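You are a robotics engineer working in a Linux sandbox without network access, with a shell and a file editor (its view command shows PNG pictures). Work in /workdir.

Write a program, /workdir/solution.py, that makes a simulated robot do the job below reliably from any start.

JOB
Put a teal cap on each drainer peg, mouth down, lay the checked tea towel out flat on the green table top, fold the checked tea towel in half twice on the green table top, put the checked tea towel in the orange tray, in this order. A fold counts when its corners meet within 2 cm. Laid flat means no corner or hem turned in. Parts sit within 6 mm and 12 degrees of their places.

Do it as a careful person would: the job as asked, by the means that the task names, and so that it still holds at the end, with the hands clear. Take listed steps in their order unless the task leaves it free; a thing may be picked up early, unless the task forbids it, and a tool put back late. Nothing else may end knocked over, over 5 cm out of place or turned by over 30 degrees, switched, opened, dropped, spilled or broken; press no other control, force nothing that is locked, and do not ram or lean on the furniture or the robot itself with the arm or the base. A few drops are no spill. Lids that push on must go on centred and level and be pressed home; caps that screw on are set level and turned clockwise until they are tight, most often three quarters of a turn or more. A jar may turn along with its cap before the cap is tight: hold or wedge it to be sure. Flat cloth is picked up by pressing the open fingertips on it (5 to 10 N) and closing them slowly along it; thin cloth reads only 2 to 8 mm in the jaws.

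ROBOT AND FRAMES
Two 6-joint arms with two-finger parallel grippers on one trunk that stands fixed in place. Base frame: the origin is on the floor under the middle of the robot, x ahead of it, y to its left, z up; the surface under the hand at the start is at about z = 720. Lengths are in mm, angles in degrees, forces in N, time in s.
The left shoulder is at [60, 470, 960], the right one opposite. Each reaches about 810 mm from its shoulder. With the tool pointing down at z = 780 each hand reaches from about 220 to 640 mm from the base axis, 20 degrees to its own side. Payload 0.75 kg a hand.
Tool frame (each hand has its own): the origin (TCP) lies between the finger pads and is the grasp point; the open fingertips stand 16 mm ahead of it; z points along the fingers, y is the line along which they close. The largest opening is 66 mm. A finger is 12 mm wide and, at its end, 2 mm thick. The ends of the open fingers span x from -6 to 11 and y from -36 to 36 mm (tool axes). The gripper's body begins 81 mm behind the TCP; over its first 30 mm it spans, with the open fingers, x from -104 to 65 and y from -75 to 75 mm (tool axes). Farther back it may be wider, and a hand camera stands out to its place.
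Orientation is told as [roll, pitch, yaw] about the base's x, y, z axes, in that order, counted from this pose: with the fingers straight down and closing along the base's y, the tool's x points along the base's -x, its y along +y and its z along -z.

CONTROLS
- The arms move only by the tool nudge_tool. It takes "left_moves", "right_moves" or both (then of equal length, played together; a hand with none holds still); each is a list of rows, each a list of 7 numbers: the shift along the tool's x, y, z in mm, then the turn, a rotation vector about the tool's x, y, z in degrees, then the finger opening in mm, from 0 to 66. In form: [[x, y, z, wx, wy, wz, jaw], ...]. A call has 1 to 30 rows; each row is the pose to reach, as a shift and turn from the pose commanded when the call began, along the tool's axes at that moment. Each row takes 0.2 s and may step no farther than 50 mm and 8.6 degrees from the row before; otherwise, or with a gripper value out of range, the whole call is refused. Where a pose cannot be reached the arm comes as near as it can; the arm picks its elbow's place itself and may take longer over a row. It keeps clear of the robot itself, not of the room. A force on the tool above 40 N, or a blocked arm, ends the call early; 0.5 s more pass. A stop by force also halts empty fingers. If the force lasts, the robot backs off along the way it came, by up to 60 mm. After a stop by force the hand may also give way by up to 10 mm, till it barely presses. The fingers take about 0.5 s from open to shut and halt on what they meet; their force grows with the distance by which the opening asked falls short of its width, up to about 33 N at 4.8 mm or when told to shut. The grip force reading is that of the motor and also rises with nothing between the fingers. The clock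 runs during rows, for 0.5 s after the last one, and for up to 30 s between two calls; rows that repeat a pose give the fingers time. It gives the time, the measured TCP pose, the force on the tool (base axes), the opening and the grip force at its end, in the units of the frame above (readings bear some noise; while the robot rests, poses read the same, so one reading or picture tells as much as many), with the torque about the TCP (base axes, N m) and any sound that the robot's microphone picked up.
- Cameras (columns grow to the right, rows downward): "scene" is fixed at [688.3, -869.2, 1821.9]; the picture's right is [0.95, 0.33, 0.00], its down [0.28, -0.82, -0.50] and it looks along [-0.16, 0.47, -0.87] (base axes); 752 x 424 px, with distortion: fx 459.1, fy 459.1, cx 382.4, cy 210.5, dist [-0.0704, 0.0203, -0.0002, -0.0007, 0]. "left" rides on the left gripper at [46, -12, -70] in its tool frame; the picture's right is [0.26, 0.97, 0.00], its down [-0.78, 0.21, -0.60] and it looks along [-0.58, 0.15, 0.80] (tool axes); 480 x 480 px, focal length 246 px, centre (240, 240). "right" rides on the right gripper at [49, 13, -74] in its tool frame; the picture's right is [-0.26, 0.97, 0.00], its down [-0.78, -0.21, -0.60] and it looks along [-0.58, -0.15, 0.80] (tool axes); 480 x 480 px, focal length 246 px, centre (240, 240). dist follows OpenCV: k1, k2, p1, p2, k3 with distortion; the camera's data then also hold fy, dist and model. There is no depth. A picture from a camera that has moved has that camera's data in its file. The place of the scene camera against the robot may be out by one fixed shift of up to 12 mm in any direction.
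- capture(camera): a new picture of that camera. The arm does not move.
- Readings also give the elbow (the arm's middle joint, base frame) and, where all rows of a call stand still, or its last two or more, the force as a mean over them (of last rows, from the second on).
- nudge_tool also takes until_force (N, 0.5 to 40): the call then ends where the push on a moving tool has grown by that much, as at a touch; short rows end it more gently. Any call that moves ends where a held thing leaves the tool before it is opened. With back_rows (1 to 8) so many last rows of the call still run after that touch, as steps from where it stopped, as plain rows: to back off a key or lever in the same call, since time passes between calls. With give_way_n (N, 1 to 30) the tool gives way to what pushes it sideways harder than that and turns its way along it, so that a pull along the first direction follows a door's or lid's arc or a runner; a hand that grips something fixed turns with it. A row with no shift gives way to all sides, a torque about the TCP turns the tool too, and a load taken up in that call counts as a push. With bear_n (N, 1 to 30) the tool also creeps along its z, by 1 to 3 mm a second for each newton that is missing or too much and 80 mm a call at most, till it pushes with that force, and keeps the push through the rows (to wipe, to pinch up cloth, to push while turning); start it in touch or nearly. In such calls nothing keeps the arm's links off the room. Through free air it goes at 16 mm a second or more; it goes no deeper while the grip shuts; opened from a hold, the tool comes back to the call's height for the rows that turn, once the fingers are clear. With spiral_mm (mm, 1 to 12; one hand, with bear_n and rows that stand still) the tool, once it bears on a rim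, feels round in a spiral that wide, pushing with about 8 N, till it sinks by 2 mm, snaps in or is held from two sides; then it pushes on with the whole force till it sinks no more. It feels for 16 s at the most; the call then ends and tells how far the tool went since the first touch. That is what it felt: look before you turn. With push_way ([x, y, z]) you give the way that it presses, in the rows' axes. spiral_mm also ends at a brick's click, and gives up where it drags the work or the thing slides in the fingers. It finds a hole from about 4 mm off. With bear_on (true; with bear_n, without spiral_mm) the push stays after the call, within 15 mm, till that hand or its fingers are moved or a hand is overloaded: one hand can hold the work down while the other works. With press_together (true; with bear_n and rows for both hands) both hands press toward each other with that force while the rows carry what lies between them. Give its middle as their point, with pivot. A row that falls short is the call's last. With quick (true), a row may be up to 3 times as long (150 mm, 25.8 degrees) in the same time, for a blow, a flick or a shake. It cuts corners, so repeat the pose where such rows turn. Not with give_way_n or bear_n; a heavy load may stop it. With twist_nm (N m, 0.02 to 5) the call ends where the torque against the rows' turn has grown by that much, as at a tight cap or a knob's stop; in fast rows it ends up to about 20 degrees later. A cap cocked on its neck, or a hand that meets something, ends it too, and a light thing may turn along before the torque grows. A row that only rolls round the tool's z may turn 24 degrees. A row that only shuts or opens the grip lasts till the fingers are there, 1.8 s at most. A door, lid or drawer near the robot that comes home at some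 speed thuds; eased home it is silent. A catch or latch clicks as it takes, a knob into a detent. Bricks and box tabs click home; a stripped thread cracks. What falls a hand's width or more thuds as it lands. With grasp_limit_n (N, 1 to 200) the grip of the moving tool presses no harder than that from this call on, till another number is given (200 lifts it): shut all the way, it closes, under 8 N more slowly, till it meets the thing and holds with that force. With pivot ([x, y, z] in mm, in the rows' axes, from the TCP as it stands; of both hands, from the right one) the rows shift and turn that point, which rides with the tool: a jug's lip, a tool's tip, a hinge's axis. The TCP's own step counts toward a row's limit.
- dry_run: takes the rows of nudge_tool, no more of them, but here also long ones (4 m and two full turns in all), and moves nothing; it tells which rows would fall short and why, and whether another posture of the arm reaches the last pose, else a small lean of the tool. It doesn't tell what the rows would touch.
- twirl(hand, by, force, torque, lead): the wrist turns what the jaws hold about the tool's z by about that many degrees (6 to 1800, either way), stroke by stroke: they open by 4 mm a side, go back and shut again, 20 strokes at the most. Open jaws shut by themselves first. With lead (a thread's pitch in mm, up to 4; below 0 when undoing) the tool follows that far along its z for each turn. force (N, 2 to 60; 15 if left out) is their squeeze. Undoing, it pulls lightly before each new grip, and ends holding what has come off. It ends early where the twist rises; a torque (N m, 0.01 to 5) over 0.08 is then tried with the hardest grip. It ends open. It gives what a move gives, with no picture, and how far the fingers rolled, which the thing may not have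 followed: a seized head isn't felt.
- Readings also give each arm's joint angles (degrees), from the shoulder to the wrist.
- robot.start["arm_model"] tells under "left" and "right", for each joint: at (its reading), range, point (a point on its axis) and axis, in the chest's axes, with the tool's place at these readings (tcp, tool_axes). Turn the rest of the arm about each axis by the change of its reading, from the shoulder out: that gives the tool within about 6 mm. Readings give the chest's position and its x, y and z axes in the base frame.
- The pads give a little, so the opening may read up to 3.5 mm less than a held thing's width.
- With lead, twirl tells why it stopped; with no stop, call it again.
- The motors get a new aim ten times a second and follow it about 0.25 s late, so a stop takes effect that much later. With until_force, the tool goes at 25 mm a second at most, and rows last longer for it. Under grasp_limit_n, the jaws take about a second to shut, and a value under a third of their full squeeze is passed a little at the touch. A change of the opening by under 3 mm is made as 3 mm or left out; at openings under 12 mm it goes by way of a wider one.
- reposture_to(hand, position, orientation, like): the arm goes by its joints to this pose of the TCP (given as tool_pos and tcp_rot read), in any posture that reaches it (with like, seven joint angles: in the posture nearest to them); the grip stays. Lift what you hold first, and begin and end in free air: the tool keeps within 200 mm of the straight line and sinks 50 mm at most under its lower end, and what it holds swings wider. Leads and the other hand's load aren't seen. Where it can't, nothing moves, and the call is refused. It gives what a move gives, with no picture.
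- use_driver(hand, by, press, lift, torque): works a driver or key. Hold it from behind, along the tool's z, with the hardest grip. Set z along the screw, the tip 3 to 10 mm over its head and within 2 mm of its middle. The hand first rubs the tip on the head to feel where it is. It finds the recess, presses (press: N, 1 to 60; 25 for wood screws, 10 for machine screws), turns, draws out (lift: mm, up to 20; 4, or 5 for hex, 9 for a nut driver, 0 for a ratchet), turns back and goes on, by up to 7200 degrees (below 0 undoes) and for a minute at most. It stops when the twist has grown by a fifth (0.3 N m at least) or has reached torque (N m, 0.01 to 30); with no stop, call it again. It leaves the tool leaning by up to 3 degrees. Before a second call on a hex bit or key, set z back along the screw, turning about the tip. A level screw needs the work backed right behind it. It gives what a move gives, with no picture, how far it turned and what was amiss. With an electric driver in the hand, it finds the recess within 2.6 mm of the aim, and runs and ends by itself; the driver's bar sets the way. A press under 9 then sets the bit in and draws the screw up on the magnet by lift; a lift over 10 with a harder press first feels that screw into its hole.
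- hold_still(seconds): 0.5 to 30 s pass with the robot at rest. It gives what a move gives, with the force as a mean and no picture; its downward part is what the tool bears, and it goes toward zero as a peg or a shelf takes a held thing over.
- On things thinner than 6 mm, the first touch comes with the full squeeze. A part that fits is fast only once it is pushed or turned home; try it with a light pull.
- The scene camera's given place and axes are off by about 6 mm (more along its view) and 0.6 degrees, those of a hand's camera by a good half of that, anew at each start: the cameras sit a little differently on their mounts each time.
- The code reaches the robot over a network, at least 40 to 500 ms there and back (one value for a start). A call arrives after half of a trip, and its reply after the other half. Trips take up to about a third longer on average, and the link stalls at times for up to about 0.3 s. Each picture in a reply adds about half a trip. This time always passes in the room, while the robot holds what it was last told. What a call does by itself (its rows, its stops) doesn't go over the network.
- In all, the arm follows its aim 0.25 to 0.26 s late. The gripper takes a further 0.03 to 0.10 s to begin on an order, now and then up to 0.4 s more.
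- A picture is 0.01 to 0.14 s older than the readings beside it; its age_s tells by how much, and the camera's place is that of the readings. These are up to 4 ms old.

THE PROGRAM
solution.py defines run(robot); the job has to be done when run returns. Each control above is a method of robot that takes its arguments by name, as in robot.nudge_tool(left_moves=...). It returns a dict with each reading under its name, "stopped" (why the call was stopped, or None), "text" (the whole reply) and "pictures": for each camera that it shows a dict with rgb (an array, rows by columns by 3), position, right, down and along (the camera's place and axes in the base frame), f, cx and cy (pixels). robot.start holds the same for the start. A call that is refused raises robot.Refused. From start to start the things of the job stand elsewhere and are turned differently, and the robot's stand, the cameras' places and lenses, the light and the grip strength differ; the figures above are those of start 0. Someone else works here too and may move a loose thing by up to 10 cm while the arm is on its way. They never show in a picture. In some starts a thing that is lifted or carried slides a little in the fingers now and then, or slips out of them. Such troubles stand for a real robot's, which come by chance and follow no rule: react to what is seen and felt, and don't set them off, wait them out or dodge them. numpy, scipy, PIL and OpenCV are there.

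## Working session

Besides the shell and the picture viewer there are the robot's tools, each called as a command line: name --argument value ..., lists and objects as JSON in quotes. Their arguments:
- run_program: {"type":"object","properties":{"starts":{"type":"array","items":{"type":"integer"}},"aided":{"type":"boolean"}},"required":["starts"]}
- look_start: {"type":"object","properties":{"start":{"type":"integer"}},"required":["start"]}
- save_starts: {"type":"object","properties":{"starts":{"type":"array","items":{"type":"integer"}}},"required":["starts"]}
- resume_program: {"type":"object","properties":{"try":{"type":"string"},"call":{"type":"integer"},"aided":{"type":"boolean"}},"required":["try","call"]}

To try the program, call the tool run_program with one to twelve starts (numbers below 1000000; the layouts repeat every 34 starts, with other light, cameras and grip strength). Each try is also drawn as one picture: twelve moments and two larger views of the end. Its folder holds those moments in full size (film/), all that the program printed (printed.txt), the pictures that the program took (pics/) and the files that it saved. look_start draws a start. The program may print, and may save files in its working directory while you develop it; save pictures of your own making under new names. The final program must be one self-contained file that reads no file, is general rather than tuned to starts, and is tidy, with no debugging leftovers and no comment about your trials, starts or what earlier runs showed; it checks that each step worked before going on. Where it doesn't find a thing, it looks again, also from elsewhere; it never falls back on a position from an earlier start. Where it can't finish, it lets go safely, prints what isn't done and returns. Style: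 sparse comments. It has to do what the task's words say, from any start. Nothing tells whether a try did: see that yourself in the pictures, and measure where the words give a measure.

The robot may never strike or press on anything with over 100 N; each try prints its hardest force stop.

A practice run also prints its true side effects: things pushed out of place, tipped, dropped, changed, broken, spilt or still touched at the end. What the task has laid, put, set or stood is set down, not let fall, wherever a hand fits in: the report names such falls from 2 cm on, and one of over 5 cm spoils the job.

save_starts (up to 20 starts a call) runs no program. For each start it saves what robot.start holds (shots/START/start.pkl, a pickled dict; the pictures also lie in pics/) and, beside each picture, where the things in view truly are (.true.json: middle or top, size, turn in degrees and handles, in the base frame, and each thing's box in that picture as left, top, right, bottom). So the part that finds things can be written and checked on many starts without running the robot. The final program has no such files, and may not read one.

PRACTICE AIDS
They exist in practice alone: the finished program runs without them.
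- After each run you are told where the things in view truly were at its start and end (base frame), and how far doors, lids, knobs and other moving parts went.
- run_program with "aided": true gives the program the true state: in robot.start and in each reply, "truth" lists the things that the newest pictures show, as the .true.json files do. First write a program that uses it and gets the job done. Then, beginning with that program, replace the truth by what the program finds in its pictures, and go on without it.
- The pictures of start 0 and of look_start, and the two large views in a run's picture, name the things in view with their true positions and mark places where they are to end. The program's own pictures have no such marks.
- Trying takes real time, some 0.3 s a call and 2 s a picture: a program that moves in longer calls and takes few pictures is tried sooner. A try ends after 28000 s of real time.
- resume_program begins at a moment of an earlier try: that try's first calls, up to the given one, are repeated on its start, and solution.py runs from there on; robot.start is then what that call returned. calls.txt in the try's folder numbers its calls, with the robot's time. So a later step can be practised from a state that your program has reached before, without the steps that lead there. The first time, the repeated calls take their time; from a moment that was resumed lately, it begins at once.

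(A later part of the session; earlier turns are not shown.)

```bash
cd /workdir && cat dev/core.py
```

```text
"""Caps onto the drainer pegs, then the tea towel: laid flat, folded twice, put in the tray."""
import itertools

import cv2
import numpy as np
from scipy.ndimage import binary_fill_holes, distance_transform_edt, map_coordinates
from scipy.optimize import least_squares, minimize
from scipy.spatial.transform import Rotation

SIDES = ('left', 'right')
UP = np.array([0., 0., 1.])
TABLE_Z = 720.
TABLE_SIZE = (580., 1180.)
BOARD_Z = 728.
BOARD_SIZE = (170., 300.)
TRAY_Z, TRAY_RIM = 724., 750.
TRAY_SIZE = (300., 230.)
TIP = np.array([3.7, 0., 16.])
DEADBAND = np.array([.27, .35, .42, .15, .1, .25])
STIFFNESS = np.array([60., 265., 227., 15., 37., 15.])


class Trouble(Exception):
    pass


# ---------------------------------------------------------------- geometry

def norm(v):
    return np.linalg.norm(v, axis=-1)


def unit(v):
    v = np.asarray(v, float)
    return v / np.maximum(norm(v), 1e-9)[..., None]


def heading(deg):
    return np.array([np.cos(np.radians(deg)), np.sin(np.radians(deg))])


def bearing(v):
    return np.degrees(np.arctan2(v[1], v[0]))


def wrap(deg, period=360):
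    return (deg + period / 2) % period - period / 2


def across(v):
    return np.stack([-v[..., 1], v[..., 0]], -1)


def at_height(xy, z):
    xy = np.asarray(xy, float)[..., :2]
    return np.concatenate([xy, np.broadcast_to(z, xy.shape[:-1])[..., None]], -1)


def turn(rotvec):
    return cv2.Rodrigues(np.radians(np.asarray(rotvec, float)))[0]


def rotvec(R):
    return Rotation.from_matrix(R).as_rotvec(degrees=True)


def frame(p=(0, 0, 0), R=np.eye(3)):
    T = np.eye(4)
    T[:3, :3], T[:3, 3] = R, p
    return T


def nudged(x):
    return frame(x[:3], turn(x[3:6]))


def apply(T, points):
    return np.asarray(points, float) @ T[:3, :3].T + T[:3, 3]


def shifted(T, by):
    return frame(T[:3, 3] + by, T[:3, :3])


def pose(p, yaw=0., lean=0., roll=0.):
    """Fingertip pose: the camera faces along yaw, and the fingers lean that way from the vertical."""
    return frame(p, turn([0, 0, yaw]) @ turn([0, -lean, 0]) @ turn([roll, 0, 0]) @ np.diag([-1., 1., -1.]))


def blend(A, B, t):
    R = turn(t * rotvec(B[:3, :3] @ A[:3, :3].T)) @ A[:3, :3]
    return frame(A[:3, 3] + t * (B[:3, 3] - A[:3, 3]), R)


def rectangle(place, size):
    u = heading(place[2])
    signs = np.array([[-1, -1], [1, -1], [1, 1], [-1, 1]])
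    return np.array(place[:2]) + (signs * size / 2) @ np.array([u, across(u)])


def depth_inside(points, corners):
    """How far points lie within a convex, counter-clockwise polygon (below 0: outside)."""
    inward = across(unit(np.roll(corners, -1, 0) - corners))
    return ((np.asarray(points)[..., None, :2] - corners) * inward).sum(-1).min(-1)


def sample(image, uv, outside=0.):
    return map_coordinates(image, [uv[..., 1], uv[..., 0]], order=1, cval=outside)


def disc(radius):
    return cv2.getStructuringElement(cv2.MORPH_ELLIPSE, (2 * radius + 1,) * 2)


def morph(mask, op, radius):
    return cv2.morphologyEx(mask.astype(np.uint8), op, disc(radius)) > 0


def blobs(mask, least):
    count, labels, stats, _ = cv2.connectedComponentsWithStats(mask.astype(np.uint8), connectivity=4)
    order = sorted(range(1, count), key=lambda i: -stats[i, 4])
    return [labels == i for i in order if stats[i, 4] >= least]


def pixels(mask):
    return np.argwhere(mask)[:, ::-1].astype(float)


# ---------------------------------------------------------------- arms

class Arm:
    """Joint model of one arm, with the offsets that lie between its readings and the truth."""
    JOINTS = [0, 1, 3, 4, 5, 6]

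    def __init__(self, side, start):
        model = start['arm_model'][side]
        chest = np.array(start['chest position'])
        self.side = side
        self.rest = np.array(model['at'])[self.JOINTS]
        self.limits = np.array(model['range'])[self.JOINTS]
        self.axes = unit(np.array(model['axis'])[self.JOINTS])
        self.points = np.array(model['point'])[self.JOINTS] + chest
        self.tool = frame(model['tcp'] + chest, Rotation.from_matrix(np.array(model['tool_axes']).T).as_matrix())
        self.shoulder = self.points[1]
        self.error = np.zeros(15)
        self.mount_error = np.zeros(6)
        self.mount = None
        self.jaw = 66.
        self.q = self.rest
        self.read(start)
        self.aim = self.q.copy()
        self.goal = self.tip()

    def chain(self, q):
        T, axes, points = np.eye(4), [], []
        for axis, point, angle in zip(self.axes, self.points, q - self.rest):
            axes.append(T[:3, :3] @ axis)
            points.append(apply(T, point))
            R = turn(axis * angle)
            T = T @ frame(point - R @ point, R)
        return T @ self.tool, np.array(axes), np.array(points)

    def true_tool(self, q, error=None):
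        error = self.error if error is None else error
        offsets = error[:6].copy()
        if error[12:].any():
            T, _, points = self.chain(q)
            outward = unit((points[4] - self.shoulder)[:2])
            offsets[[1, 2, 4]] += error[12:] * ((T[:2, 3] - points[[1, 2, 4], :2]) @ outward) / 300
        R = turn(error[9:12])
        return frame(self.shoulder - R @ self.shoulder + error[6:9], R) @ self.chain(q + offsets)[0]

    def tip(self, q=None):
        return self.true_tool(self.q if q is None else q) @ frame(TIP)

    def bulk(self):
        """Convex lumps that together cover the arm."""
        tool, points = self.true_tool(self.q), self.chain(self.q)[2]
        spine = np.r_[points[[1, 2, 4]], [apply(tool, [0, 0, -130])]]
        cube = np.array(list(itertools.product((-1, 1), repeat=3)))
        lumps = [bead + 42 * cube for a, b in zip(spine, spine[1:]) for bead in np.linspace(a, b, 5)]
        lumps.append(apply(tool, cube * [90, 78, 45] + [-20, 0, -120]))
        return lumps + [apply(tool, finger_points(FINGER_HULL, sign, self.width)) for sign in (-1, 1)]

    def solve(self, goal, q, as_read=False):
        """Joint readings, found from q on, that bring the fingertips to the goal; None if there are none."""
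        for _ in range(40):
            tool, axes, points = self.chain(q if as_read else q + self.error[:6])
            T = tool if as_read else self.tip(q)
            miss = np.r_[goal[:3, 3] - T[:3, 3], 200 * np.radians(rotvec(goal[:3, :3] @ T[:3, :3].T))]
            if norm(miss) < .05:
                inside = (q > self.limits[:, 0] + 2) & (q < self.limits[:, 1] - 2)
                return q if as_read or (inside.all() and q[2] > 10) else None
            J = np.r_[np.cross(axes, T[:3, 3] - points).T, 200 * axes.T]
            step = np.degrees(np.linalg.solve(J.T @ J + 4 * np.eye(6), J.T @ miss))
            q = q + step * min(1, 20 / np.abs(step).max())
        return None

    def overreach(self, T):
        """By how much the wrist lies too far out for the arm's length or the shoulder's stop."""
        wrist = T[:3, 3] - 216 * T[:3, 2] - self.shoulder
        return max(norm(wrist) - 572, np.hypot(max(norm(wrist[:2]) - 300, 0), min(wrist[2] - 57, 0)) - 288)

    def eased(self, T, axis=None):
        """Swings the hand about its fingertips, about the axis if one is given, as far as the reach asks."""
        if axis is None:
            axis = np.cross(unit(at_height(T[:3, 3] - self.shoulder, 0)), UP)
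        for angle, sign in itertools.product(range(42), (1, -1)):
            swung = frame(T[:3, 3], turn(axis * sign * angle) @ T[:3, :3])
            if self.overreach(swung) < 0:
                return swung
        raise Trouble('the %s hand cannot reach %s' % (self.side, T[:3, 3].round()))

    def read(self, reply):
        name = self.side + '_'
        angles = np.array(reply[name + 'joint angles'])[self.JOINTS]
        T = self.chain(angles)[0]
        T[:3, 3] = reply[name + 'tool_pos']
        fine = self.solve(T, angles, as_read=True)
        self.q = angles if fine is None or np.abs(fine - angles).max() > .3 else fine
        self.width = reply[name + 'width']
        self.force = np.array(reply.get(name + 'mean force', reply[name + 'ft_force']))

    def joint_path(self, poses):
        q, path = self.q, []
        for T in poses:
            q = self.solve(T, q)
            if q is None:
                raise Trouble('the %s hand cannot reach %s' % (self.side, T[:3, 3].round()))
            path.append(q)

    def aims(self, path):
        """Commands that lead each joint by what its friction holds it back."""
        lead, last, aims = np.clip(self.aim - self.q, -DEADBAND, DEADBAND), self.q, []
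        for q in path:
            moving = np.abs(q - last) > DEADBAND / 3
            lead = np.where(moving, np.sign(q - last) * DEADBAND, lead)
            last = np.where(moving, q, last)
            aims.append(q + lead)
        return aims

    def strain(self, q, force):
        """By how much the commands must lead the joints for the fingertips to push with that force."""
        tool, axes, points = self.chain(q)
        return np.degrees(np.cross(axes, apply(tool, TIP) - points) @ force / 1000 / STIFFNESS)

    def rows(self, aims, jaws):
        back = np.linalg.inv(self.chain(self.aim)[0])
        steps = [back @ self.chain(q)[0] for q in aims]
        return [[*map(float, T[:3, 3]), *map(float, rotvec(T[:3, :3])), float(jaw)] for T, jaw in zip(steps, jaws)]


class Hands:
    """Moves one or both hands; poses are those of the point between the fingertips."""

    def __init__(self, robot):
        self.robot = robot
        self.arms = {side: Arm(side, robot.start) for side in SIDES}

    def __getitem__(self, side):
        return self.arms[side]

    def send(self, aims, jaws=None, free=True, **options):
        jaws = {s: (jaws or {}).get(s, [self[s].jaw] * len(aims[s])) for s in aims}
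        reply = self.robot.nudge_tool(**{s + '_moves': self[s].rows(aims[s], jaws[s]) for s in aims}, **options)
        for side, arm in self.arms.items():
            before = arm.q
            arm.read(reply)
            if side in aims:
                arm.jaw = jaws[side][-1]
                arm.aim = arm.q.copy() if reply['stopped'] else aims[side][-1]
                if free:
                    lead = np.clip(arm.aim - arm.q, -2 * DEADBAND, 2 * DEADBAND)
                    arm.aim = arm.q + np.where(np.abs(arm.q - before) > .2, (lead + np.sign(lead) * DEADBAND) / 2, lead)
        return reply

    def follow(self, paths, step=30., jaws=None, settle=0.):
        """Runs the hands together through their lists of poses, easing in and out."""
        keys = {s: [self[s].tip()] + list(path) for s, path in paths.items()}
        legs = [max(max(norm(k[i + 1][:3, 3] - k[i][:3, 3]) / step,
                        norm(rotvec(k[i + 1][:3, :3] @ k[i][:3, :3].T)) / 6, 1e-3) for k in keys.values())
                for i in range(len(next(iter(keys.values()))) - 1)]
        marks = np.r_[0, np.cumsum(legs)]
        speeds = np.ones(int(np.ceil(marks[-1])) + 1)
        speeds[[0, -1]] = .5
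        places = np.interp(np.cumsum(speeds) / speeds.sum() * marks[-1], marks, np.arange(len(marks)))
        aims = {}
        for side, k in keys.items():
            poses = [blend(k[min(int(t), len(legs) - 1)], k[min(int(t) + 1, len(legs))], t - min(int(t), len(legs) - 1))
                     for t in places]
            aims[side] = self[side].aims(self[side].joint_path(poses))
        ease = int(max(norm(self[s].tip(a[0])[:3, 3] - self[s].tip(self[s].aim)[:3, 3]) for s, a in aims.items()) / 36)
        aims = {s: [*np.linspace(self[s].aim, a[0], ease + 2)[1:-1], *a] for s, a in aims.items()}
        for i in range(0, len(places) + ease, 30):
            part = {s: a[i:i + 30] for s, a in aims.items()}
            reply = self.send(part, {s: [w] * len(part[s]) for s, w in (jaws or {}).items()})
            astray = max(norm(self[s].tip()[:3, 3] - self[s].tip(part[s][-1])[:3, 3]) for s in part)
            if reply['stopped'] or astray > 30:
                raise Trouble('a move was cut short: %s' % reply['stopped'])
        for side in keys:
            self[side].goal = keys[side][-1]
        if settle:
            self.settle(list(keys), settle)

    def move(self, side, goal, step=30., jaw=None, settle=0.):
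        self.follow({side: [goal]}, step, None if jaw is None else {side: jaw}, settle)

    def settle(self, sides, within):
        for _ in range(5):
            aims = {}
            for arm in map(self.arms.get, sides):
                off = (arm.goal[:3, 3] - arm.tip()[:3, 3]) * [1, 1, .5]
                if norm(off) > within:
                    miss = arm.joint_path([shifted(arm.tip(), off)])[0] - arm.q
                    lead = np.sign(miss) * np.maximum(np.sign(miss) * (arm.aim - arm.q), .6 * DEADBAND)
                    aims[arm.side] = [np.where(np.abs(miss) > .07, arm.q + miss + lead, arm.aim)] * 2
            if not aims:
                return
            self.send(aims)

    def press(self, goals, force):
        """Lowers the fingertips onto the goals and leaves them pressing down there."""
        aims = {}
        for side, goal in goals.items():
            arm = self[side]
            way = [blend(arm.tip(), goal, t) for t in (.3, .6, .85, 1)]
            aims[side] = arm.aims(arm.joint_path(way))
            aims[side] += [aims[side][-1] + t * arm.strain(aims[side][-1], -force * UP) for t in (.4, .8, 1, 1)]
            arm.goal = goal
        return self.send(aims, free=False)

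    def drag(self, paths, force, jaws=None):
        aims = {s: [q + self[s].strain(q, -force * UP) for q in self[s].aims(self[s].joint_path(path + path[-1:]))]
                for s, path in paths.items()}
        for i in range(0, len(next(iter(aims.values()))), 30):
            widths = {s: [*w, w[-1]][i:i + 30] for s, w in (jaws or {}).items()}
            if self.send({s: a[i:i + 30] for s, a in aims.items()}, widths, free=False)['stopped']:
                break

    def rise(self, sides, by):
        self.follow({s: [shifted(self[s].tip(), by * UP)] for s in sides}, 15)

    def park(self, *sides):
        self.follow({s: [pose([330, 420 if s == 'left' else -420, 900])] for s in sides}, 40, {s: 66 for s in sides})

    def set_jaws(self, widths, rows=1, free=True, **options):
        aims = {s: [self[s].aim] * (rows + 1) for s in widths}
        jaws = {s: [*np.linspace(self[s].jaw, w, rows + 1)[1:], w] for s, w in widths.items()}
        return self.send(aims, jaws, free, **options)


# ---------------------------------------------------------------- pictures

def finger_points(local, sign, width):
    return (np.array(local, float) + [0, width / 2, 0]) * [1, sign, 1]


def finger_outline(width):
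    """Points on the edges of the fingers that the hand's camera sees against the room, and their directions."""
    edges = [([8.3, 3, 16], [17.1, 19, -25], np.linspace(.08, .6, 12)),
             ([-1, 0, 16], [8.3, 0, 16], np.linspace(.2, .8, 6)),
             ([-20.5, 5, -40], [-1, 0, 16], np.linspace(.1, .95, 16))]
    points, ways = [], []
    for sign, (a, b, shares) in itertools.product((-1, 1), edges):
< truncated lines 366-425 >
        return at_height(flat, 1.) @ self.T[:3, :3].T

    def ground(self, uv, z=TABLE_Z):
        rays = self.rays(uv)
        return (self.T[:3, 3] + rays * ((z - self.T[2, 3]) / np.minimum(rays[..., 2:], -1e-3)))[..., :2]

    def sees(self, points):
        ahead = (np.asarray(points) - self.T[:3, 3]) @ self.T[:3, 2] > 10
        return ahead & (sample(self.hidden.astype(np.float32), self.project(points), 1.) < .01)

    def normals(self, points, ways, T=None):
        uv = self.project(points, T)
        return uv, across(unit(self.project(points + ways, T) - uv))

    def mask_fingers(self):
        T = self.arm.mount @ nudged(self.arm.mount_error)
        mask = np.zeros(self.hidden.shape, np.uint8)
        for sign in (-1, 1):
            uv = self.project(finger_points(FINGER_HULL, sign, self.width), T)
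            cv2.fillConvexPoly(mask, cv2.convexHull(np.clip(uv, -9000, 9000).astype(np.int32)), 1)
        mask[int(.86 * len(mask)):] = 1
        self.hidden = morph(mask, cv2.MORPH_DILATE, 2)

    def mask_arm(self, arm):
        mask = np.zeros(self.hidden.shape, np.uint8)
        for lump in arm.bulk():
            ahead = (lump - self.T[:3, 3]) @ self.T[:3, 2] > 15
            if ahead.sum() > 2:
                uv = np.clip(self.project(lump[ahead]), -9000, 9000)
                cv2.fillConvexPoly(mask, cv2.convexHull(uv.astype(np.int32)), 1)
        self.hidden = self.hidden | morph(mask, cv2.MORPH_DILATE, 2)


class Plan:
    """A level grid onto which pictures are projected."""

    def __init__(self, corners, margin, step):
        self.low, self.step = np.min(corners, 0)[:2] - margin, step
        axes = map(np.arange, self.low, np.max(corners, 0)[:2] + margin, (step, step))
        self.points = np.stack(np.meshgrid(*axes), -1)

    def of(self, view, image, z):
        points = at_height(self.points, z)
        uv = view.project(points).astype(np.float32)
        return cv2.remap(image.astype(np.float32), uv, None, cv2.INTER_LINEAR), view.sees(points)

    def at(self, image, xy):
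        return sample(image, (xy - self.low) / self.step)

    def vote(self, views, verdict, z):
        """The verdict (1, -1, or 0 for none) on each point, led by the view that shows it sharpest."""
        votes = 0.
        for view in views:
            value, seen = self.of(view, verdict(view), z)
            rays = at_height(self.points, z) - view.T[:3, 3]
            votes = votes + seen * value * (view.f[0] * rays[..., 2] / norm(rays) ** 2) ** 6
        return np.sign(votes) * (np.abs(votes) > 1e-6)

    def fit(self, verdicts, size):
        """Centre and angle of the rectangle of that size whose verdicts add up to most."""
        verdicts = verdicts.astype(np.float32)
        middle, steps = np.median(self.points[verdicts > 0], 0), np.arange(-420, 420, 3.)

        def best_at(angle):
            u = heading(angle)
            grid = middle + steps[None, :, None] * u + steps[:, None, None] * across(u)
            sums = cv2.boxFilter(self.at(verdicts, grid), -1, tuple(int(s / 6) * 2 + 1 for s in size), normalize=False)
            return sums.max(), *grid.reshape(-1, 2)[sums.argmax()], angle

        rough = max(map(best_at, range(-90, 90, 4)))[3]
        return np.array(max(map(best_at, rough + np.arange(-3, 3.1, .5)))[1:])


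def steepest(image, uv, normals, reach):
    """Where the image rises most along each normal, and by how much."""
    steps = np.arange(-reach - .75, reach + .76, .25)
    values = sample(image, uv[:, None] + steps[:, None] * normals[:, None], np.nan)
    rise = np.nan_to_num(values[:, 6:] - values[:, :-6], nan=-1e3)
    best = rise.argmax(1)
    inner = (best > 0) & (best < rise.shape[1] - 1) & np.isfinite(values).all(1)
    return uv + steps[best + 3][:, None] * normals, np.where(inner, rise.max(1), 0.)


# ---------------------------------------------------------------- calibration

class Rig:
    """Finds the table, the draining board and the true poses of arms and cameras from the edges they show."""
    ARM_SPREAD = [.7, .7, .7, 3, 2, 3, 4, 4, 4, .4, .4, .4, .3, .3, .3]
    MOUNT_SPREAD = [5, 5, 5, .35, .35, .35]
    SCENE_SPREAD = [10, 10, 14, .6, .6, .6, 1.]

    def __init__(self, robot, hands):
        self.robot, self.hands = robot, hands
        self.table, self.board, self.tray = np.zeros((3, 3))
        self.scene_error = np.zeros(7)
        self.views, self.finger_edges = [], {}

    def look(self, name):
        picture = self.robot.capture(camera=name)['pictures'][name]
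        arm = self.hands.arms.get(name)
        view = View(name, picture, arm)
        if arm:
            view.mount = np.linalg.inv(arm.chain(view.q)[0]) @ view.given
            if arm.mount is None:
                arm.mount = view.mount
        self.place(view)
        for other in self.hands.arms.values():
            if other is not arm and self.finger_edges:
                view.mask_arm(other)
        return view

    def place(self, view):
        view.T, view.f = self.camera(view, self.packed())
        if view.arm:
            view.mask_fingers()

    def packed(self):
        arms = [np.r_[self.hands[s].error, self.hands[s].mount_error] for s in SIDES]
        return np.r_[arms[0], arms[1], self.scene_error, self.table, self.board]

    def unpack(self, x):
        for side, part in zip(SIDES, (x[:21], x[21:42])):
            self.hands[side].error, self.hands[side].mount_error = part[:15], part[15:]
        self.scene_error, self.table, self.board = x[42:49], x[49:52], x[52:55]

    def camera(self, view, x):
        if not view.arm:
            return view.given @ nudged(x[42:48]), view.given_f * (1 + x[48] / 100)
        part = x[21 * SIDES.index(view.name):]
        return view.arm.true_tool(view.q, part[:15]) @ view.mount @ nudged(part[15:21]), view.given_f

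    @staticmethod
    def lines(x):
        """Ends of the table's and the board's edges; seen from above, the green lies on their left."""
        table = at_height(rectangle(x[49:52], TABLE_SIZE), TABLE_Z)
        board = at_height(rectangle(x[52:55], BOARD_SIZE)[::-1], BOARD_Z)
        return np.r_[table, board], np.r_[np.roll(table, -1, 0), np.roll(board, -1, 0)]

    def outline(self):
        return rectangle(self.table, TABLE_SIZE)

    def guess_table(self, view):
        felt = blobs(morph(view.green, cv2.MORPH_OPEN, 2), 400)
        if not felt:
            return False
        low, high = np.percentile(view.ground(pixels(np.any(felt, 0))), [.1, 99.9], axis=0)
        self.table = np.array([high[0] - TABLE_SIZE[0] / 2, (low[1] + high[1]) / 2, 0.])
        return abs(high[1] - low[1] - TABLE_SIZE[1]) < 90

    def guess_board(self, view):
        wood = pixels((view.wood | view.teal) & ~view.hidden)
        wood = wood[depth_inside(view.ground(wood), self.outline()) > 20].astype(int)
        mask = np.zeros(view.wood.shape, bool)
        mask[wood[:, 1], wood[:, 0]] = True
        for blob in blobs(morph(mask, cv2.MORPH_OPEN, 3), 800):
            centre, size, angle = cv2.minAreaRect(view.ground(pixels(blob), BOARD_Z).astype(np.float32))
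            if np.abs(np.sort(size) - BOARD_SIZE).max() < 45:
                self.board = np.r_[centre, wrap(angle + (0 if size[0] < size[1] else 90), 180)]
                return True
        return False

    def survey(self):
        hands = self.hands
        table = board = False
        for right in ([330, -400, 1020], [300, -560, 1000], [420, -250, 1020], [230, -330, 1050]):
            hands.follow({'left': [pose([330, 260, 980], 0, -15)], 'right': [pose(right, 0, -20)]}, 40)
            scene, above = self.look('scene'), self.look('right')
            table = table or self.guess_table(scene)
            board = table and (self.guess_board(scene) or self.guess_board(above))
            if board:
                break
        else:
            raise Trouble('the table and the draining board are not in sight')
        self.views = [scene, above, self.look('left')]
        t, b = at_height(self.table, TABLE_Z), at_height(self.board, TABLE_Z)
        for left, right in ((pose(t + [-150, 400, 150], 50), pose(b + [20, -20, 150], 60)),
                            (pose(t + [-20, 300, 120], -35, 25), pose(b + [-30, 0, 90], 0)),
                            (pose(t + [-160, 220, 140], -75, 5), pose(b + [30, 0, 150], -60)),
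                            (pose(t + [-110, 400, 170], -150, -10), pose(b + [50, 230, 130], 55, 25)),
                            (pose(t + [-140, 440, 110], -20, 0), pose(b + [130, 120, 180], 150, -10))):
            hands.follow({'left': [left], 'right': [right]}, 40)
            self.views += [self.look(side) for side in SIDES]
        self.calibrate()
        self.locate_tray(self.views)

    def locate_tray(self, views):
        plan = Plan(self.outline(), 0, 2.)
        orange = plan.vote(views, lambda view: view.orange * 1. - view.green, TRAY_RIM)
        orange[depth_inside(plan.points, self.outline()) < 20] = 0
        if (orange > 0).sum() * plan.step ** 2 < .3 * np.prod(TRAY_SIZE):
            raise Trouble('the tray is not in sight')
        self.tray = plan.fit(orange, TRAY_SIZE)

    def fit_fingers(self, side):
        views = [v for v in self.views if v.name == side]
        arm, view = self.hands[side], views[0]
        light = np.sqrt(np.mean([np.minimum(v.bright, 140) for v in views], 0))
        points, ways = finger_outline(view.width)
        _, normals = view.normals(points, ways, arm.mount)
        shifts = np.array(list(itertools.product(np.arange(-15, 15.1, 1.5), repeat=3)))
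        uv = view.project(points - (shifts @ arm.mount[:3, :3].T)[:, None], arm.mount)
        score = np.clip(sample(light, uv + 2.5 * normals) - sample(light, uv - 2.5 * normals), -2, 2).mean(1)
        arm.mount_error = np.r_[shifts[score.argmax()], 0, 0, 0]
        uv, normals = view.normals(points, ways, arm.mount @ nudged(arm.mount_error))
        self.finger_edges[side] = view, points, steepest(light ** 2, uv, normals, 4)[0], normals

    def match_roughly(self, view, gate):
        """Pairs the wooden rims of the green with the nearest edge of the model that faces the same way."""
        soft = cv2.GaussianBlur(view.green.astype(np.float32), (0, 0), 2)
        uv = pixels(view.green & ~morph(view.green, cv2.MORPH_ERODE, 1) & ~view.hidden)[::3]
        outward = -unit(np.stack([sample(cv2.Sobel(soft, -1, *d), uv) for d in ((1, 0), (0, 1))], -1))
        wood, green = view.wood.astype(np.float32), view.green.astype(np.float32)
        keep = np.max([sample(wood, uv + d * outward) for d in (2, 3, 5)], 0) > .5
        keep &= sample(green, uv - 5 * outward) > .5
        uv, outward = uv[keep], outward[keep]
        line, share, points, ways = self.edge_samples(view, 4)
        if not len(uv) or not len(line):
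            return line[:0], share[:0], uv[:0], uv[:0]
        model, normals = view.normals(points, ways)
        gaps = norm(uv[:, None] - model) + 1e4 * (outward @ normals.T < .9)
        nearest, keep = gaps.argmin(1), gaps.min(1) < gate
        nearest = nearest[keep]
        return line[nearest], share[nearest], uv[keep], normals[nearest]

    def edge_samples(self, view, spacing):
        starts, ends = self.lines(self.packed())
        counts = (norm(ends - starts) / spacing).astype(int)
        line = np.repeat(np.arange(8), counts)
        share = np.concatenate([np.linspace(.01, .99, n) for n in counts])
        points = starts[line] + share[:, None] * (ends - starts)[line]
        keep = (points - view.T[:3, 3]) @ view.T[:3, 2] > 30
        keep &= np.abs(view.project(points) - view.centre).max(1) < 1.3 * view.centre.max()
        return line[keep], share[keep], points[keep], unit(ends - starts)[line[keep]]

    def match_finely(self, view, reach):
        line, share, points, ways = self.edge_samples(view, 3)
        uv, normals = view.normals(points, ways)
        apart = np.diff(np.floor(np.cumsum(np.r_[0, norm(np.diff(uv, axis=0))]) / 6), prepend=-1) > 0
        found, rise = steepest(view.smooth[..., 0], uv, normals, reach)
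        wood, green = view.wood.astype(np.float32), view.green.astype(np.float32)
        keep = apart & (rise > 4) & view.sees(points)
        keep &= np.max([sample(wood, found + d * normals) for d in (1.5, 2.5)], 0) > .5
        keep &= np.max([sample(green, found - d * normals) for d in (4, 8, 12)], 0) > .5
        return line[keep], share[keep], found[keep], normals[keep]

    def edge_misses(self, view, match, x):
        line, share, uv, normals = match
        starts, ends = self.lines(x)
        points = starts[line] + share[:, None] * (ends - starts)[line]
        return ((view.project(points, *self.camera(view, x)) - uv) * normals).sum(1)

    def adjust(self, matches, tolerance, rounds=2):
        spread = np.r_[(self.ARM_SPREAD + self.MOUNT_SPREAD) * 2, self.SCENE_SPREAD, 1e4, 1e4, 1., 1e4, 1e4, 1e3]
        x = self.packed()

        def finger_misses(side, x):
            view, points, uv, normals = self.finger_edges[side]
            T = view.arm.mount @ nudged(x[21 * SIDES.index(side) + 15:])
            return 2 * ((view.project(points, T) - uv) * normals).sum(1)

        terms = [(lambda x, v=v, m=m: self.edge_misses(v, m, x), v.name, tolerance, .4 / max(tolerance, 1))
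                 for v, m in zip(self.views, matches) if len(m[0])]
        terms += [(lambda x, s=s: finger_misses(s, x), s, 2., 1.) for s in self.finger_edges]
        columns = {'left': range(21), 'right': range(21, 42), 'scene': range(42, 49)}
        for _ in range(rounds):
            H, g = np.diag(spread ** -2.), x / spread ** 2
            for misses, name, scale, weight in terms:
                r = misses(x)
                J = np.zeros((len(r), len(x)))
                for i in [*columns[name], *range(49, 55)]:
                    J[:, i] = (misses(x + .01 * np.eye(len(x))[i]) - r) / .01
                w = weight ** 2 / (1 + (r / scale) ** 2)
                H, g = H + J.T @ (w[:, None] * J), g + J.T @ (w * r)
            x = x - np.linalg.solve(H, g)
        self.unpack(x)
        for view in self.views:
            self.place(view)

    def calibrate(self):
        """Fits everything to the views gathered so far; gives the usual miss of their edges in pixels."""
        for side in SIDES:
            if side not in self.finger_edges and any(v.name == side for v in self.views):
                self.fit_fingers(side)
        for view in self.views:
            self.place(view)
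        for gate in (55, 40, 25, 12):
            self.adjust([self.match_roughly(v, gate) for v in self.views], gate / 4)
        for reach in (5, 3):
            matches = [self.match_finely(v, reach) for v in self.views]
            self.adjust(matches, 1.)
        for arm in self.hands.arms.values():
            arm.goal = arm.tip()
        return [np.median(np.abs(self.edge_misses(v, m, self.packed()))) if len(m[0]) > 10 else np.inf
                for v, m in zip(self.views, matches)]
```

```bash
cd /workdir && cat dev/cloth.py
```

```text
# ---------------------------------------------------------------- towel

TOWEL = np.array([463., 316.])
STRIP = TOWEL * [1, .5]
CLOTH_Z = 722.
NEAREST = 278.


class Cloth:
    """The towel's footprint on the table."""

    def __init__(self, views, rig, z=CLOTH_Z):
        self.plan = plan = Plan(rig.outline(), 10, 1.5)
        verdicts = plan.vote(views, lambda v: np.where(v.pale, 1., -1. * (v.green | v.wood | v.orange)), z)
        checks = plan.vote(views, lambda v: v.blue * 2. - 1, z) > 0
        self.known = (verdicts != 0) & (depth_inside(plan.points, rig.outline()) > 0)
        self.known &= depth_inside(plan.points, rectangle(rig.board, BOARD_SIZE)) < -4
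        pale = morph(self.known & (verdicts > 0), cv2.MORPH_OPEN, 1)
        patches = [blob for blob in blobs(pale, 200) if checks[blob].mean() > .03]
        self.mask = np.zeros_like(pale)
        if patches:
            gaps = distance_transform_edt(~patches[0]) * plan.step
            self.mask = binary_fill_holes(np.any([blob for blob in patches if gaps[blob].min() < 90], 0))
        self.bare = self.known & (verdicts < 0) & ~self.mask
        self.points = plan.points[self.mask]
        self.area = len(self.points) * plan.step ** 2

    def fit(self, size):
        return self.plan.fit(self.mask * 1. - self.bare, size)

    def change(self, earlier):
        lost = self.bare & morph(earlier.mask, cv2.MORPH_ERODE, 5)
        return lost.sum() * self.plan.step ** 2

    def corners(self, angle):
        """The outermost points along the diagonals, in the order of rectangle(); NaN where one is not in plain view."""
        found = []
        for diagonal in rectangle(np.array([0, 0, angle]), (2, 2)):
            reach = self.points @ unit(diagonal)
            corner = self.points[reach > reach.max() - 1.5].mean(0)
            around = norm(self.plan.points - corner) < 9
            found.append(corner if self.known[around].mean() > .85 else [np.nan] * 2)
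        return np.array(found)


class Towel:
    def __init__(self, hands, rig):
        self.hands, self.rig = hands, rig
        self.near = rig.outline()[:, 0].min()
        self.beside = rectangle(rig.board, BOARD_SIZE)[:, 1].max()
        self.middle = None

    def glance(self, z=CLOTH_Z):
        return Cloth([self.rig.look(name) for name in ('scene', *SIDES)], self.rig, z)

    def inspect(self, enough=lambda cloth: True):
        """Looks at the towel with both hands, from more places until the footprint is good enough."""
        views = []
        if self.middle is None:
            cloth = Cloth([self.rig.look('scene')], self.rig)
            self.middle = cloth.points.mean(0) if cloth.area else self.rig.table[:2] + [-100, 350]
        for back, apart, z, yaw in ((60, 140, 900, 0), (0, 210, 930, 40), (110, 170, 1000, -30)):
            x, y = np.clip(self.middle[0] - back, 320, 480), np.clip(self.middle[1], -40, 400)
            spots = {'left': [x, y + apart, z], 'right': [x, min(y - apart, -60), z]}
            self.hands.follow({s: [self.hands[s].eased(pose(spots[s], yaw * k, -10))] for s, k in zip(SIDES, (-1, 1))},
                              40, {s: 66 for s in SIDES})
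            views += [self.rig.look(name) for name in ('scene', *SIDES)]
            cloth = Cloth(views, self.rig)
            if cloth.area > 5000:
                self.middle = cloth.points.mean(0)
                if enough(cloth):
                    return cloth
        if cloth.area < 5000:
            raise Trouble('the towel is not in sight')
        return cloth

    def approach(self, cloth, goals, opening):
        """Brings the hands just over their goals; backs off if the towel no longer lies as it did."""
        self.hands.follow({s: [shifted(T, 80 * UP), shifted(T, 28 * UP)] for s, T in goals.items()},
                          jaws={s: opening for s in goals})
        if self.glance().change(cloth) < 1200:
            self.hands.follow({s: [shifted(T, 10 * UP)] for s, T in goals.items()}, 8, settle=1.5 if opening else 4)
            return True
        self.hands.rise(goals, 70)
        return False

    def glide(self, cloth, paths):
        """Slides the towel under the closed fingertips."""
        starts = {s: path[0] for s, path in paths.items()}
        if self.approach(cloth, starts, 0):
            self.hands.press(starts, 4)
            self.hands.drag(paths, 4)
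            self.hands.rise(paths, 70)

    def swivel(self, cloth, place, goal, spot, early=0.):
        """Turns and shifts the towel to the goal with two fingertips that draw it taut between them."""
        t = np.linspace(0, 1, 30)[:, None]
        angles = place[2] + t[:, 0] * (goal[2] - place[2])
        u, centres = heading(angles).T, place[:2] + t * (1 + early * (1 - t)) * (goal[:2] - place[:2])
        paths = {}
        for side, k in zip(SIDES, (1, -1)):
            tracks = [centres + k * (1 + .02 * t) * (along * u + spot[1] * across(u)) for along in np.arange(spot[0], 20, -5)]
            tracks = [p for p in tracks if p[:, 0].min() > NEAREST and norm(p - self.hands[side].shoulder[:2]).max() < 692]
            if not tracks:
                raise Trouble('the towel is out of reach')
            paths[side] = [self.hands[side].eased(pose(at_height(p, CLOTH_Z), angle - angles.mean()))
                           for p, angle in zip(tracks[0], angles)]
        self.glide(cloth, paths)
        self.middle = goal[:2]

    def smooth(self, cloth, corners, i, slack):
        """Draws the side from corner i to the next one out to its length."""
        way = unit(corners[(i + 1) % 4] - corners[i])
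        ends = [(corners[i], -way), (corners[(i + 1) % 4], way)]
        if i % 2:
            jobs = dict(zip(SIDES, sorted(ends, key=lambda end: -end[0][1])))
        else:
            jobs = {'left' if i else 'right': max(ends, key=lambda end: end[0][0])}
        paths = {}
        for side, (corner, outward) in jobs.items():
            spots = corner + 25 * across(way) + np.linspace(-30, slack / len(jobs) - 24, 8)[:, None] * outward
            paths[side] = [self.hands[side].eased(pose(at_height(p, CLOTH_Z))) for p in spots]
        self.glide(cloth, paths)

    def lay_flat(self):
        goal = np.array([self.near + 200, self.beside + 325, 90])
        for _ in range(8):
            cloth = self.inspect()
            place = cloth.fit(TOWEL)
            place[2] = wrap(place[2] - 50, 180) + 50
            if place[2] < 15 and (place[:2] - 135 * heading(place[2]) - 100 * heading(place[2] + 90))[0] < NEAREST:
                self.swivel(cloth, place, goal + [15, 25, place[2] - 50], (170, 115), .5)
                continue
            if abs(place[2] - 90) > 15 or norm(place[:2] - goal[:2]) > 40:
                self.swivel(cloth, place, goal, (170, 100 if place[2] < 90 else -100), .8)
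                continue
            cloth, corners = self.outline(TOWEL, cloth)
            slack = np.tile(TOWEL[::-1], 2) - norm(np.roll(corners, -1, 0) - corners)
            if slack.max() < 20:
                return
            self.smooth(cloth, corners, slack.argmax(), slack.max())
        raise Trouble('the towel does not come to lie flat')

    def grip(self, side, spot, yaw, lean=0., z=CLOTH_Z):
        T = pose(at_height(spot, z), yaw, lean)
        return self.hands[side].eased(T, T[:3, 1])

    def pinch(self, grips, force):
        for _ in range(3):
            self.hands.press(grips, force)
            rows = int(max(self.hands[s].width for s in grips) / 5) + 1
            if not self.hands.set_jaws({s: 0 for s in grips}, rows, free=False, grasp_limit_n=200)['stopped']:
                break
            for side in grips:
                self.hands[side].jaw = min(self.hands[side].width, 66)
        for side in grips:
            self.hands[side].jaw = 0
        return self.holding(grips)

    def holding(self, sides):
        return all(self.hands[s].width > 1 for s in sides)

    def unpinch(self, grips, opening):
        """Spreads the gathered cloth again and lifts the hands off it."""
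        self.hands.press(grips, 4)
        self.hands.set_jaws({s: opening for s in grips}, 8, free=False)
        self.hands.rise(grips, 70)

    def lift(self, grips, height):
        self.hands.follow({s: [self.hands[s].eased(shifted(T, h * UP)) for h in np.linspace(40, height, 4)]
                           for s, T in grips.items()}, 15)

    def drape(self, holds, end, way, slope, opening, floor=TABLE_Z):
        """Lowers the hanging cloth while moving along the way, so that it trails and lies down with its fold at the end."""
        def at(side, back, height, tilt):
            offset, yaw, lean = holds[side]
            R = turn(at_height(across(way), 0) * tilt) @ pose([0, 0, 0], yaw, lean)[:3, :3]
            return self.hands[side].eased(frame(at_height(end + offset - back * way, floor + height), R))

        tilt = slope[-1][2]
        self.hands.follow({s: [at(s, *slope[0])] for s in holds}, 20)
        self.hands.follow({s: [at(s, *spot) for spot in slope[1:]] for s in holds}, 15)
        jaws = [*np.linspace(0, opening, 9)[1:], opening]
        paths = {s: [at(s, -w / 2, 14 + w / 2 * np.sin(np.radians(tilt)), tilt) for w in jaws] for s in holds}
        self.hands.send({s: self.hands[s].aims(self.hands[s].joint_path(p)) for s, p in paths.items()},
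                        {s: jaws for s in holds})
        self.hands.follow({s: [at(s, -opening / 2 - 10, 80, tilt / 2)] for s in holds}, 15)
        self.middle = end - way * slope[0][0] * .4

    def outline(self, size, cloth=None):
        """The footprint and its corners: near right, far right, far left, near left."""
        def plain(cloth):
            return np.isfinite(cloth.corners(wrap(cloth.fit(size)[2], 90))).all()

        if cloth is None or not plain(cloth):
            cloth = self.inspect(plain)
        place = cloth.fit(size)
        angle = wrap(place[2], 90)
        fitted = rectangle([*place[:2], angle], size if abs(place[2]) < 45 else size[::-1])
        corners = cloth.corners(angle)
        return cloth, np.where(np.isfinite(corners), corners, fitted)

    def fold_lengthwise(self):
        """Pinches both ends of the long middle line, lifts, and lays the two hanging halves down together."""
        for _ in range(4):
            cloth, corners = self.outline(TOWEL)
            v = unit((corners[2:] - corners[:2]).mean(0))
            centre = corners.mean(0)
            half = (corners[2:] - corners[:2]).mean(0) @ v / 2 - 22
            grips = {s: self.grip(s, centre + k * half * v, bearing(v) - 90 - 90 * k) for s, k in zip(SIDES, (1, -1))}
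            if not self.approach(cloth, grips, 44):
                continue
            if not self.pinch(grips, 7):
                self.unpinch(grips, 44)
                continue
            self.lift(grips, 190)
            holds = {s: (np.array([0, k * (half + 1.5)]), -90 * k, 0) for s, k in zip(SIDES, (1, -1))}
            self.drape(holds, np.array([self.near + 160, self.beside + 325]), heading(180),
                       [(205, 190, 0), (185, 145, 0), (115, 105, 0), (20, 35, 25), (0, 14, 25)], 44)
            return
        raise Trouble('the towel cannot be pinched')
```

```bash
cd /workdir && cat dev/x3.py dev/main.py dev/variants.txt b.sh build.sh show.sh; cat dev/traces.py
```

```text
VARIANTS = eval(open('/workdir/dev/variants.txt').read())
V = dict(g=52, gather=36, ins=10, scoop=8, hump=True, w=44, top=250, b=75); V.update(VARIANTS.get(START, {}))
SHOTS = []
def shot(rig, cam, at=None, r=80, say=None):
    v = rig.look(cam); im = v.rgb
    if at is not None:
        u, w = np.clip(v.project(np.array(at, float)).astype(int), 0, im.shape[1::-1]); im = cv2.copyMakeBorder(im, 200, 200, 200, 200, 0)[w + 200 - r:w + 200 + r, u + 200 - r:u + 200 + r]
    SHOTS.append(cv2.resize(np.clip(im * (85 / v.felt_bright), 0, 255).astype(np.uint8), (240, 240), interpolation=cv2.INTER_CUBIC if at is not None else cv2.INTER_AREA))
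    save('strip', np.hstack(SHOTS))
    if say: log('   ', say, truth_line('towel'))
def top_shot(cloth, c):
    SHOTS.append(ortho(cloth.views, c - 160, c + 159.9, 320 / 240)[:240, :240]); save('strip', np.hstack(SHOTS))
def true_corners():
    return np.array(SPY[0].towel()['own_corners'])[:, :2]
def miss(H, *sides):
    return [ri(H[s].tip()[:3, 3] - H[s].goal[:3, 3]) + [round(H[s].force[2]), H[s].width] for s in sides]
def aslant(p, inward, slope, flip=0.):
    """Fingers one above the other, pointing inward and down; flip rolls the camera over the top from the near side."""
    k = np.sign(inward[1])
    return HANDS[0]['right' if k > 0 else 'left'].eased(pose(p, bearing(inward) - k * 90, 0, k * (90 - slope)) @ nudged([0, 0, 0, 0, 0, k * flip]), UP)
HANDS = []
def scoop(self, side, hem, inward, depth, opening, cam=True):
    H = self.hands
    normal = unit(at_height(inward, 1.))
    def at(d, h=0.):
        return aslant(at_height(hem + d * inward, TABLE_Z + h) + (opening / 2 + 2.5) * normal, inward, 45)
    H.follow({side: [at(-40, 60), at(-18, 10)]}, jaws={side: opening}, settle=2)
    a = miss(H, side)
    H.press({side: at(-14)}, 3)
    b = miss(H, side)
    H.drag({side: [at(d) for d in np.linspace(-12, depth, 6)]}, 3); H[side].goal = at(depth)
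    c = miss(H, side)
    shot(self.rig, side)
    H.set_jaws({side: 0}, 6, free=False, grasp_limit_n=200); H[side].jaw = 0
    log('    scoop', side, a, b, c, miss(H, side))
    return at(depth)[:3, 3]
def fold_across(self):
    H = self.hands; HANDS.append(H); log('VARIANT', VARIANTS.get(START)); g = V['g']
    goal = np.array([490, self.beside + 262, -2])
    for _ in range(4):
        cloth = self.inspect(); place = cloth.fit(STRIP); place[2] = wrap(place[2] - 45, 180) + 45
        if abs(place[2] - goal[2]) < 15 and norm(place[:2] - goal[:2]) < 35: break
        self.swivel(cloth, place, goal, (130, 40))
    cloth, corners = self.outline(STRIP, cloth); C0 = true_corners()
    u = unit(corners[1] - corners[0] + corners[2] - corners[3]); v = across(u)
    log('    corners', ri(corners))
    hem, crease = corners[0] + (g + 6) * u, corners[3] + g * u
    shift = V['gather'] / 2 if V['hump'] else 0
    H.move('right', aslant(at_height(hem - 70 * v, 860), v, 60), jaw=V['w'])
    if V['hump']:
        hump = pose(at_height(hem + V['b'] * v, CLOTH_Z + 1), bearing(-v), 30)
        H.follow({'left': [shifted(hump, 80 * UP), shifted(hump, 10 * UP)]}, jaws={'left': 66}, settle=2)
        H.press({'left': hump}, 9)
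        t = np.linspace(0, 1, 9)[1:]
        H.drag({'left': [shifted(hump, at_height(s * shift * u, 0)) for s in t]}, 9, {'left': list(66 - t * V['gather'])})
    tips = {'right': scoop(self, 'right', hem + shift * u, v, V['ins'], V['w'])}
    if V['hump']:
        H.move('left', shifted(H['left'].tip(), 60 * UP), 15, 46)
    back = aslant(tips['right'] - at_height(shift * u, 0), v, 45)
    H.follow({'right': [back], 'left': [aslant(at_height(crease + 50 * v, 850), -v, 60)]}, 15)
    tips['right'] = back[:3, 3]
    shot(self.rig, 'left', say='one')
    tips['left'] = scoop(self, 'left', crease, -v, V['scoop'], 36)
    centre = (tips['left'] + tips['right'])[:2] / 2; half = (tips['left'] - tips['right'])[:2] @ v / 2
    def both(way):
        return {s: [aslant(at_height(centre + a * u + k * half * v, TABLE_Z + h), -k * v, slope, flip) for a, h, flip, slope in way]
                for s, k in zip(SIDES, (1, -1))}
    pull = min(285 - centre[0], 0)
    H.follow(both([(0, 60, 15, 35), (pull / 2, 130, 50, 12), (pull, V['top'], 80, 0)]), 20)
    shot(self.rig, 'scene', [*centre + [60, 0], 830], say='top')
    def far_end():
        C = true_corners(); i = np.argsort(C0 @ u)[2:]
        return (corners[1] - 6 * u + corners[2]) / 2 + (C - C0)[i].mean(0) - centre
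    end = far_end(); s = end @ u; c = s - 231; r = 231 - g - 7
    H.follow(both([(c + 10, r + 6, 95, 0), (c + r * .5, r * .87, 118, 5), (c + r * .82, r * .57, 142, 22)]), 20)
    shot(self.rig, 'scene', [*centre + [130, 0], 790]); shot(self.rig, 'left')
    end2 = far_end(); s = end2 @ u
    H.follow(both([(s - g - 10, 50, 158, 38), (s - g, 22, 165, 45)]), 12, settle=1.5)
    shot(self.rig, 'right', say='down')
    log('    far', ri([end @ u, end @ v, end2 @ u, end2 @ v, far_end() @ u]), 'half', ri(half), miss(H, *SIDES))
    H.set_jaws({s: 16 for s in SIDES}, 2)
    H.follow({s: [shifted(H[s].goal, at_height(k * 45 * v, 0)), shifted(H[s].goal, at_height(k * 80 * v, 70))] for s, k in zip(SIDES, (1, -1))}, 15)
    H.follow({s: [aslant(at_height(centre + 120 * u + k * 150 * v, 900), -k * v, 70, f) for f in (110, 55, 0)] for s, k in zip(SIDES, (1, -1))})
    self.middle = centre + (s - 115) * u
def put_in_tray(self):
    H = self.hands; tray = self.rig.tray
    cloth = self.inspect(); top_shot(cloth, cloth.points.mean(0))
    goal = np.array([tray[0] - 45, tray[1] + 150 + 265, 85])
    for _ in range(3):
        place = cloth.fit(TOWEL / 2); place[2] = wrap(place[2] - 45, 180) + 45
        if abs(place[2] - goal[2]) < 15 and norm(place[:2] - goal[:2]) < 35: break
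        self.swivel(cloth, place, goal, (-30, 0) if False else (75, 40))
        cloth = self.inspect()
    cloth, corners = self.outline(TOWEL / 2, cloth)
    v = unit(corners[3] - corners[0] + corners[2] - corners[1]); spot = corners[:2].mean(0)
    H.park('left')
    H.move('right', aslant(at_height(spot - 60 * v, 860), v, 60), jaw=44)
    tip = scoop(self, 'right', spot, v, 10, 44)
    y = heading(90); o = tray[:2]
    H.follow({'right': [aslant(at_height(tip[:2] - 10 * v, 765), v, 45), aslant(at_height(o + 170 * y, 778), y, 50), aslant(at_height(o + 30 * y, 778), y, 52)]}, 15)
    shot(self.rig, 'scene', [*o + [0, 120], 750], say='over')
    H.follow({'right': [aslant(at_height(o - 70 * y, 765), y, 55), aslant(at_height(o - 112 * y, 746), y, 58)]}, 12)
    H.set_jaws({'right': 14}, 2)
    H.follow({'right': [aslant(at_height(o - 135 * y, 775), y, 58), aslant(at_height(o - 150 * y, 850), y, 70)]}, 12)
    H.move('right', pose([*o - [120, 0], 930], 0, -5), 40, 66)
    shot(self.rig, 'right')
Towel.fold_across = fold_across; Towel.put_in_tray = put_in_tray


# ---------------------------------------------------------------- the job

def steps(hands, rig):
    towel = Towel(hands, rig)
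    return [('put the caps on the pegs', Caps(hands, rig).run),
            ('lay the towel flat', towel.lay_flat),
            ('fold the towel once', towel.fold_lengthwise),
            ('fold the towel again', towel.fold_across),
            ('put the towel in the tray', towel.put_in_tray)]


def run(robot):
    hands = Hands(robot)
    rig = Rig(robot, hands)
    rig.survey()
    for name, step in steps(hands, rig):
        step()
    hands.park(*SIDES)
{1:dict(), 2:dict(), 3:dict(gather=44), 5:dict(gather=44,ins=14), 6:dict(gather=28), 7:dict(ins=5,scoop=4),
 8:dict(scoop=12), 10:dict(b=60,w=36), 11:dict(hump=False,ins=14), 15:dict(g=60), 20:dict(top=225), 27:dict(scoop=12,gather=44)}
#!/bin/bash
cd /workdir; ./build.sh core.py caps.py cloth.py main.py dbg.py dbg2.py "$@" && python3 -c "
import ast;ast.parse(open('/workdir/solution.py').read())" && python3 -m pyflakes solution.py 2>/dev/null | grep -v "redefinition\|imported but" | head
#!/bin/bash
cd /workdir/dev; cat "$@" > ../solution.py; python3 -m py_compile ../solution.py; date
#!/bin/bash
# show.sh RUN [grep -v pattern] : logs
cd /workdir; date; for d in runs/$1_start*; do echo == $d; sed 's/\.0\b//g; s/, /,/g; s/File "solution.py",//g; s/ the commanded pose.*//; s/the readings are from.*//' $d/log.txt | grep -v "locate_tray\|take_stock (\[\],0" | grep -v "${2:-zzzz}" | awk '!(/inspect/ && prev==$0) {print} {prev=$0}' | sed 's/.*Trouble: /TROUBLE /; s/nudge_tool ..stopped in //' | awk '{k=$0; sub(/^[0-9]+ /,"",k)} k!=p {print} {p=k}' | cut -c1-200; done
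trace(Rig, 'locate_tray', lambda s, a, r: fmt(s.tray - s.table))
trace(Caps, 'take_stock', lambda s, a, r: (r[0], len(r[1]), truth_line('caps')) if len(r[0]) in (0, ) or len(r[0]) != len(r[1]) else None)
trace(Caps, 'pick', lambda s, a, r: None if r else (r, s.arm.width, truth_line('caps')))
def show_held(s, a, r):
    c = min((t for t in SPY[0].truth or [] if 'bottle' in t['name']), key=lambda t: norm(t['centre'] - s.arm.tip()[:3, 3]), default=None)
    s.heldlog = getattr(s, 'heldlog', []) + [(round(r[0, 3], 1), c and c['tilt'])]
    return None
trace(Caps, 'held', show_held)
def show_put(s, a, r):
    h, s.heldlog = getattr(s, 'heldlog', []), []
    return None if len(h) == 1 and abs(h[0][0]) < 3 and (h[0][1] or 0) < 3 and s.arm.width > 40 else str(h).replace('np.float64', '')
trace(Caps, 'put', show_put)
trace(Towel, 'inspect', snap_cloth)
trace(Cloth, 'change', lambda s, a, r: r if r > 100 else None)
trace(Towel, 'pinch', lambda s, a, r: [(s.hands[k].width, s.hands.pressed[k]) for k, T in a[0].items()])
old_follow = Hands.follow
def new_follow(self, paths, step=30., jaws=None, settle=0.):
    n0 = SPY[0].n; old_follow(self, paths, step, jaws, settle)
    if step <= 8 and list(paths) == ['right'] and norm(self['right'].tip()[:2, 3] - self['right'].goal[:2, 3]) > 3:
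        a = self['right']; log('      f', SPY[0].n, 'calls', SPY[0].n - n0, 'z', ri(a.goal[2, 3]), 'miss', fmt(a.tip()[:3, 3] - a.goal[:3, 3]), 'Fz', a.force[2])
Hands.follow = new_follow

FIRST = 1
trace(Towel, 'smooth', lambda s, a, r: (int(a[2]), ri(a[3])))
old_press = Hands.press
def new_press(self, goals, force):
    r = old_press(self, goals, force); self.pressed = {s: ri(self[s].tip()[:3, 3] - T[:3, 3]) + [round(self[s].force[2])] for s, T in goals.items()}; return r
Hands.press = new_press
```

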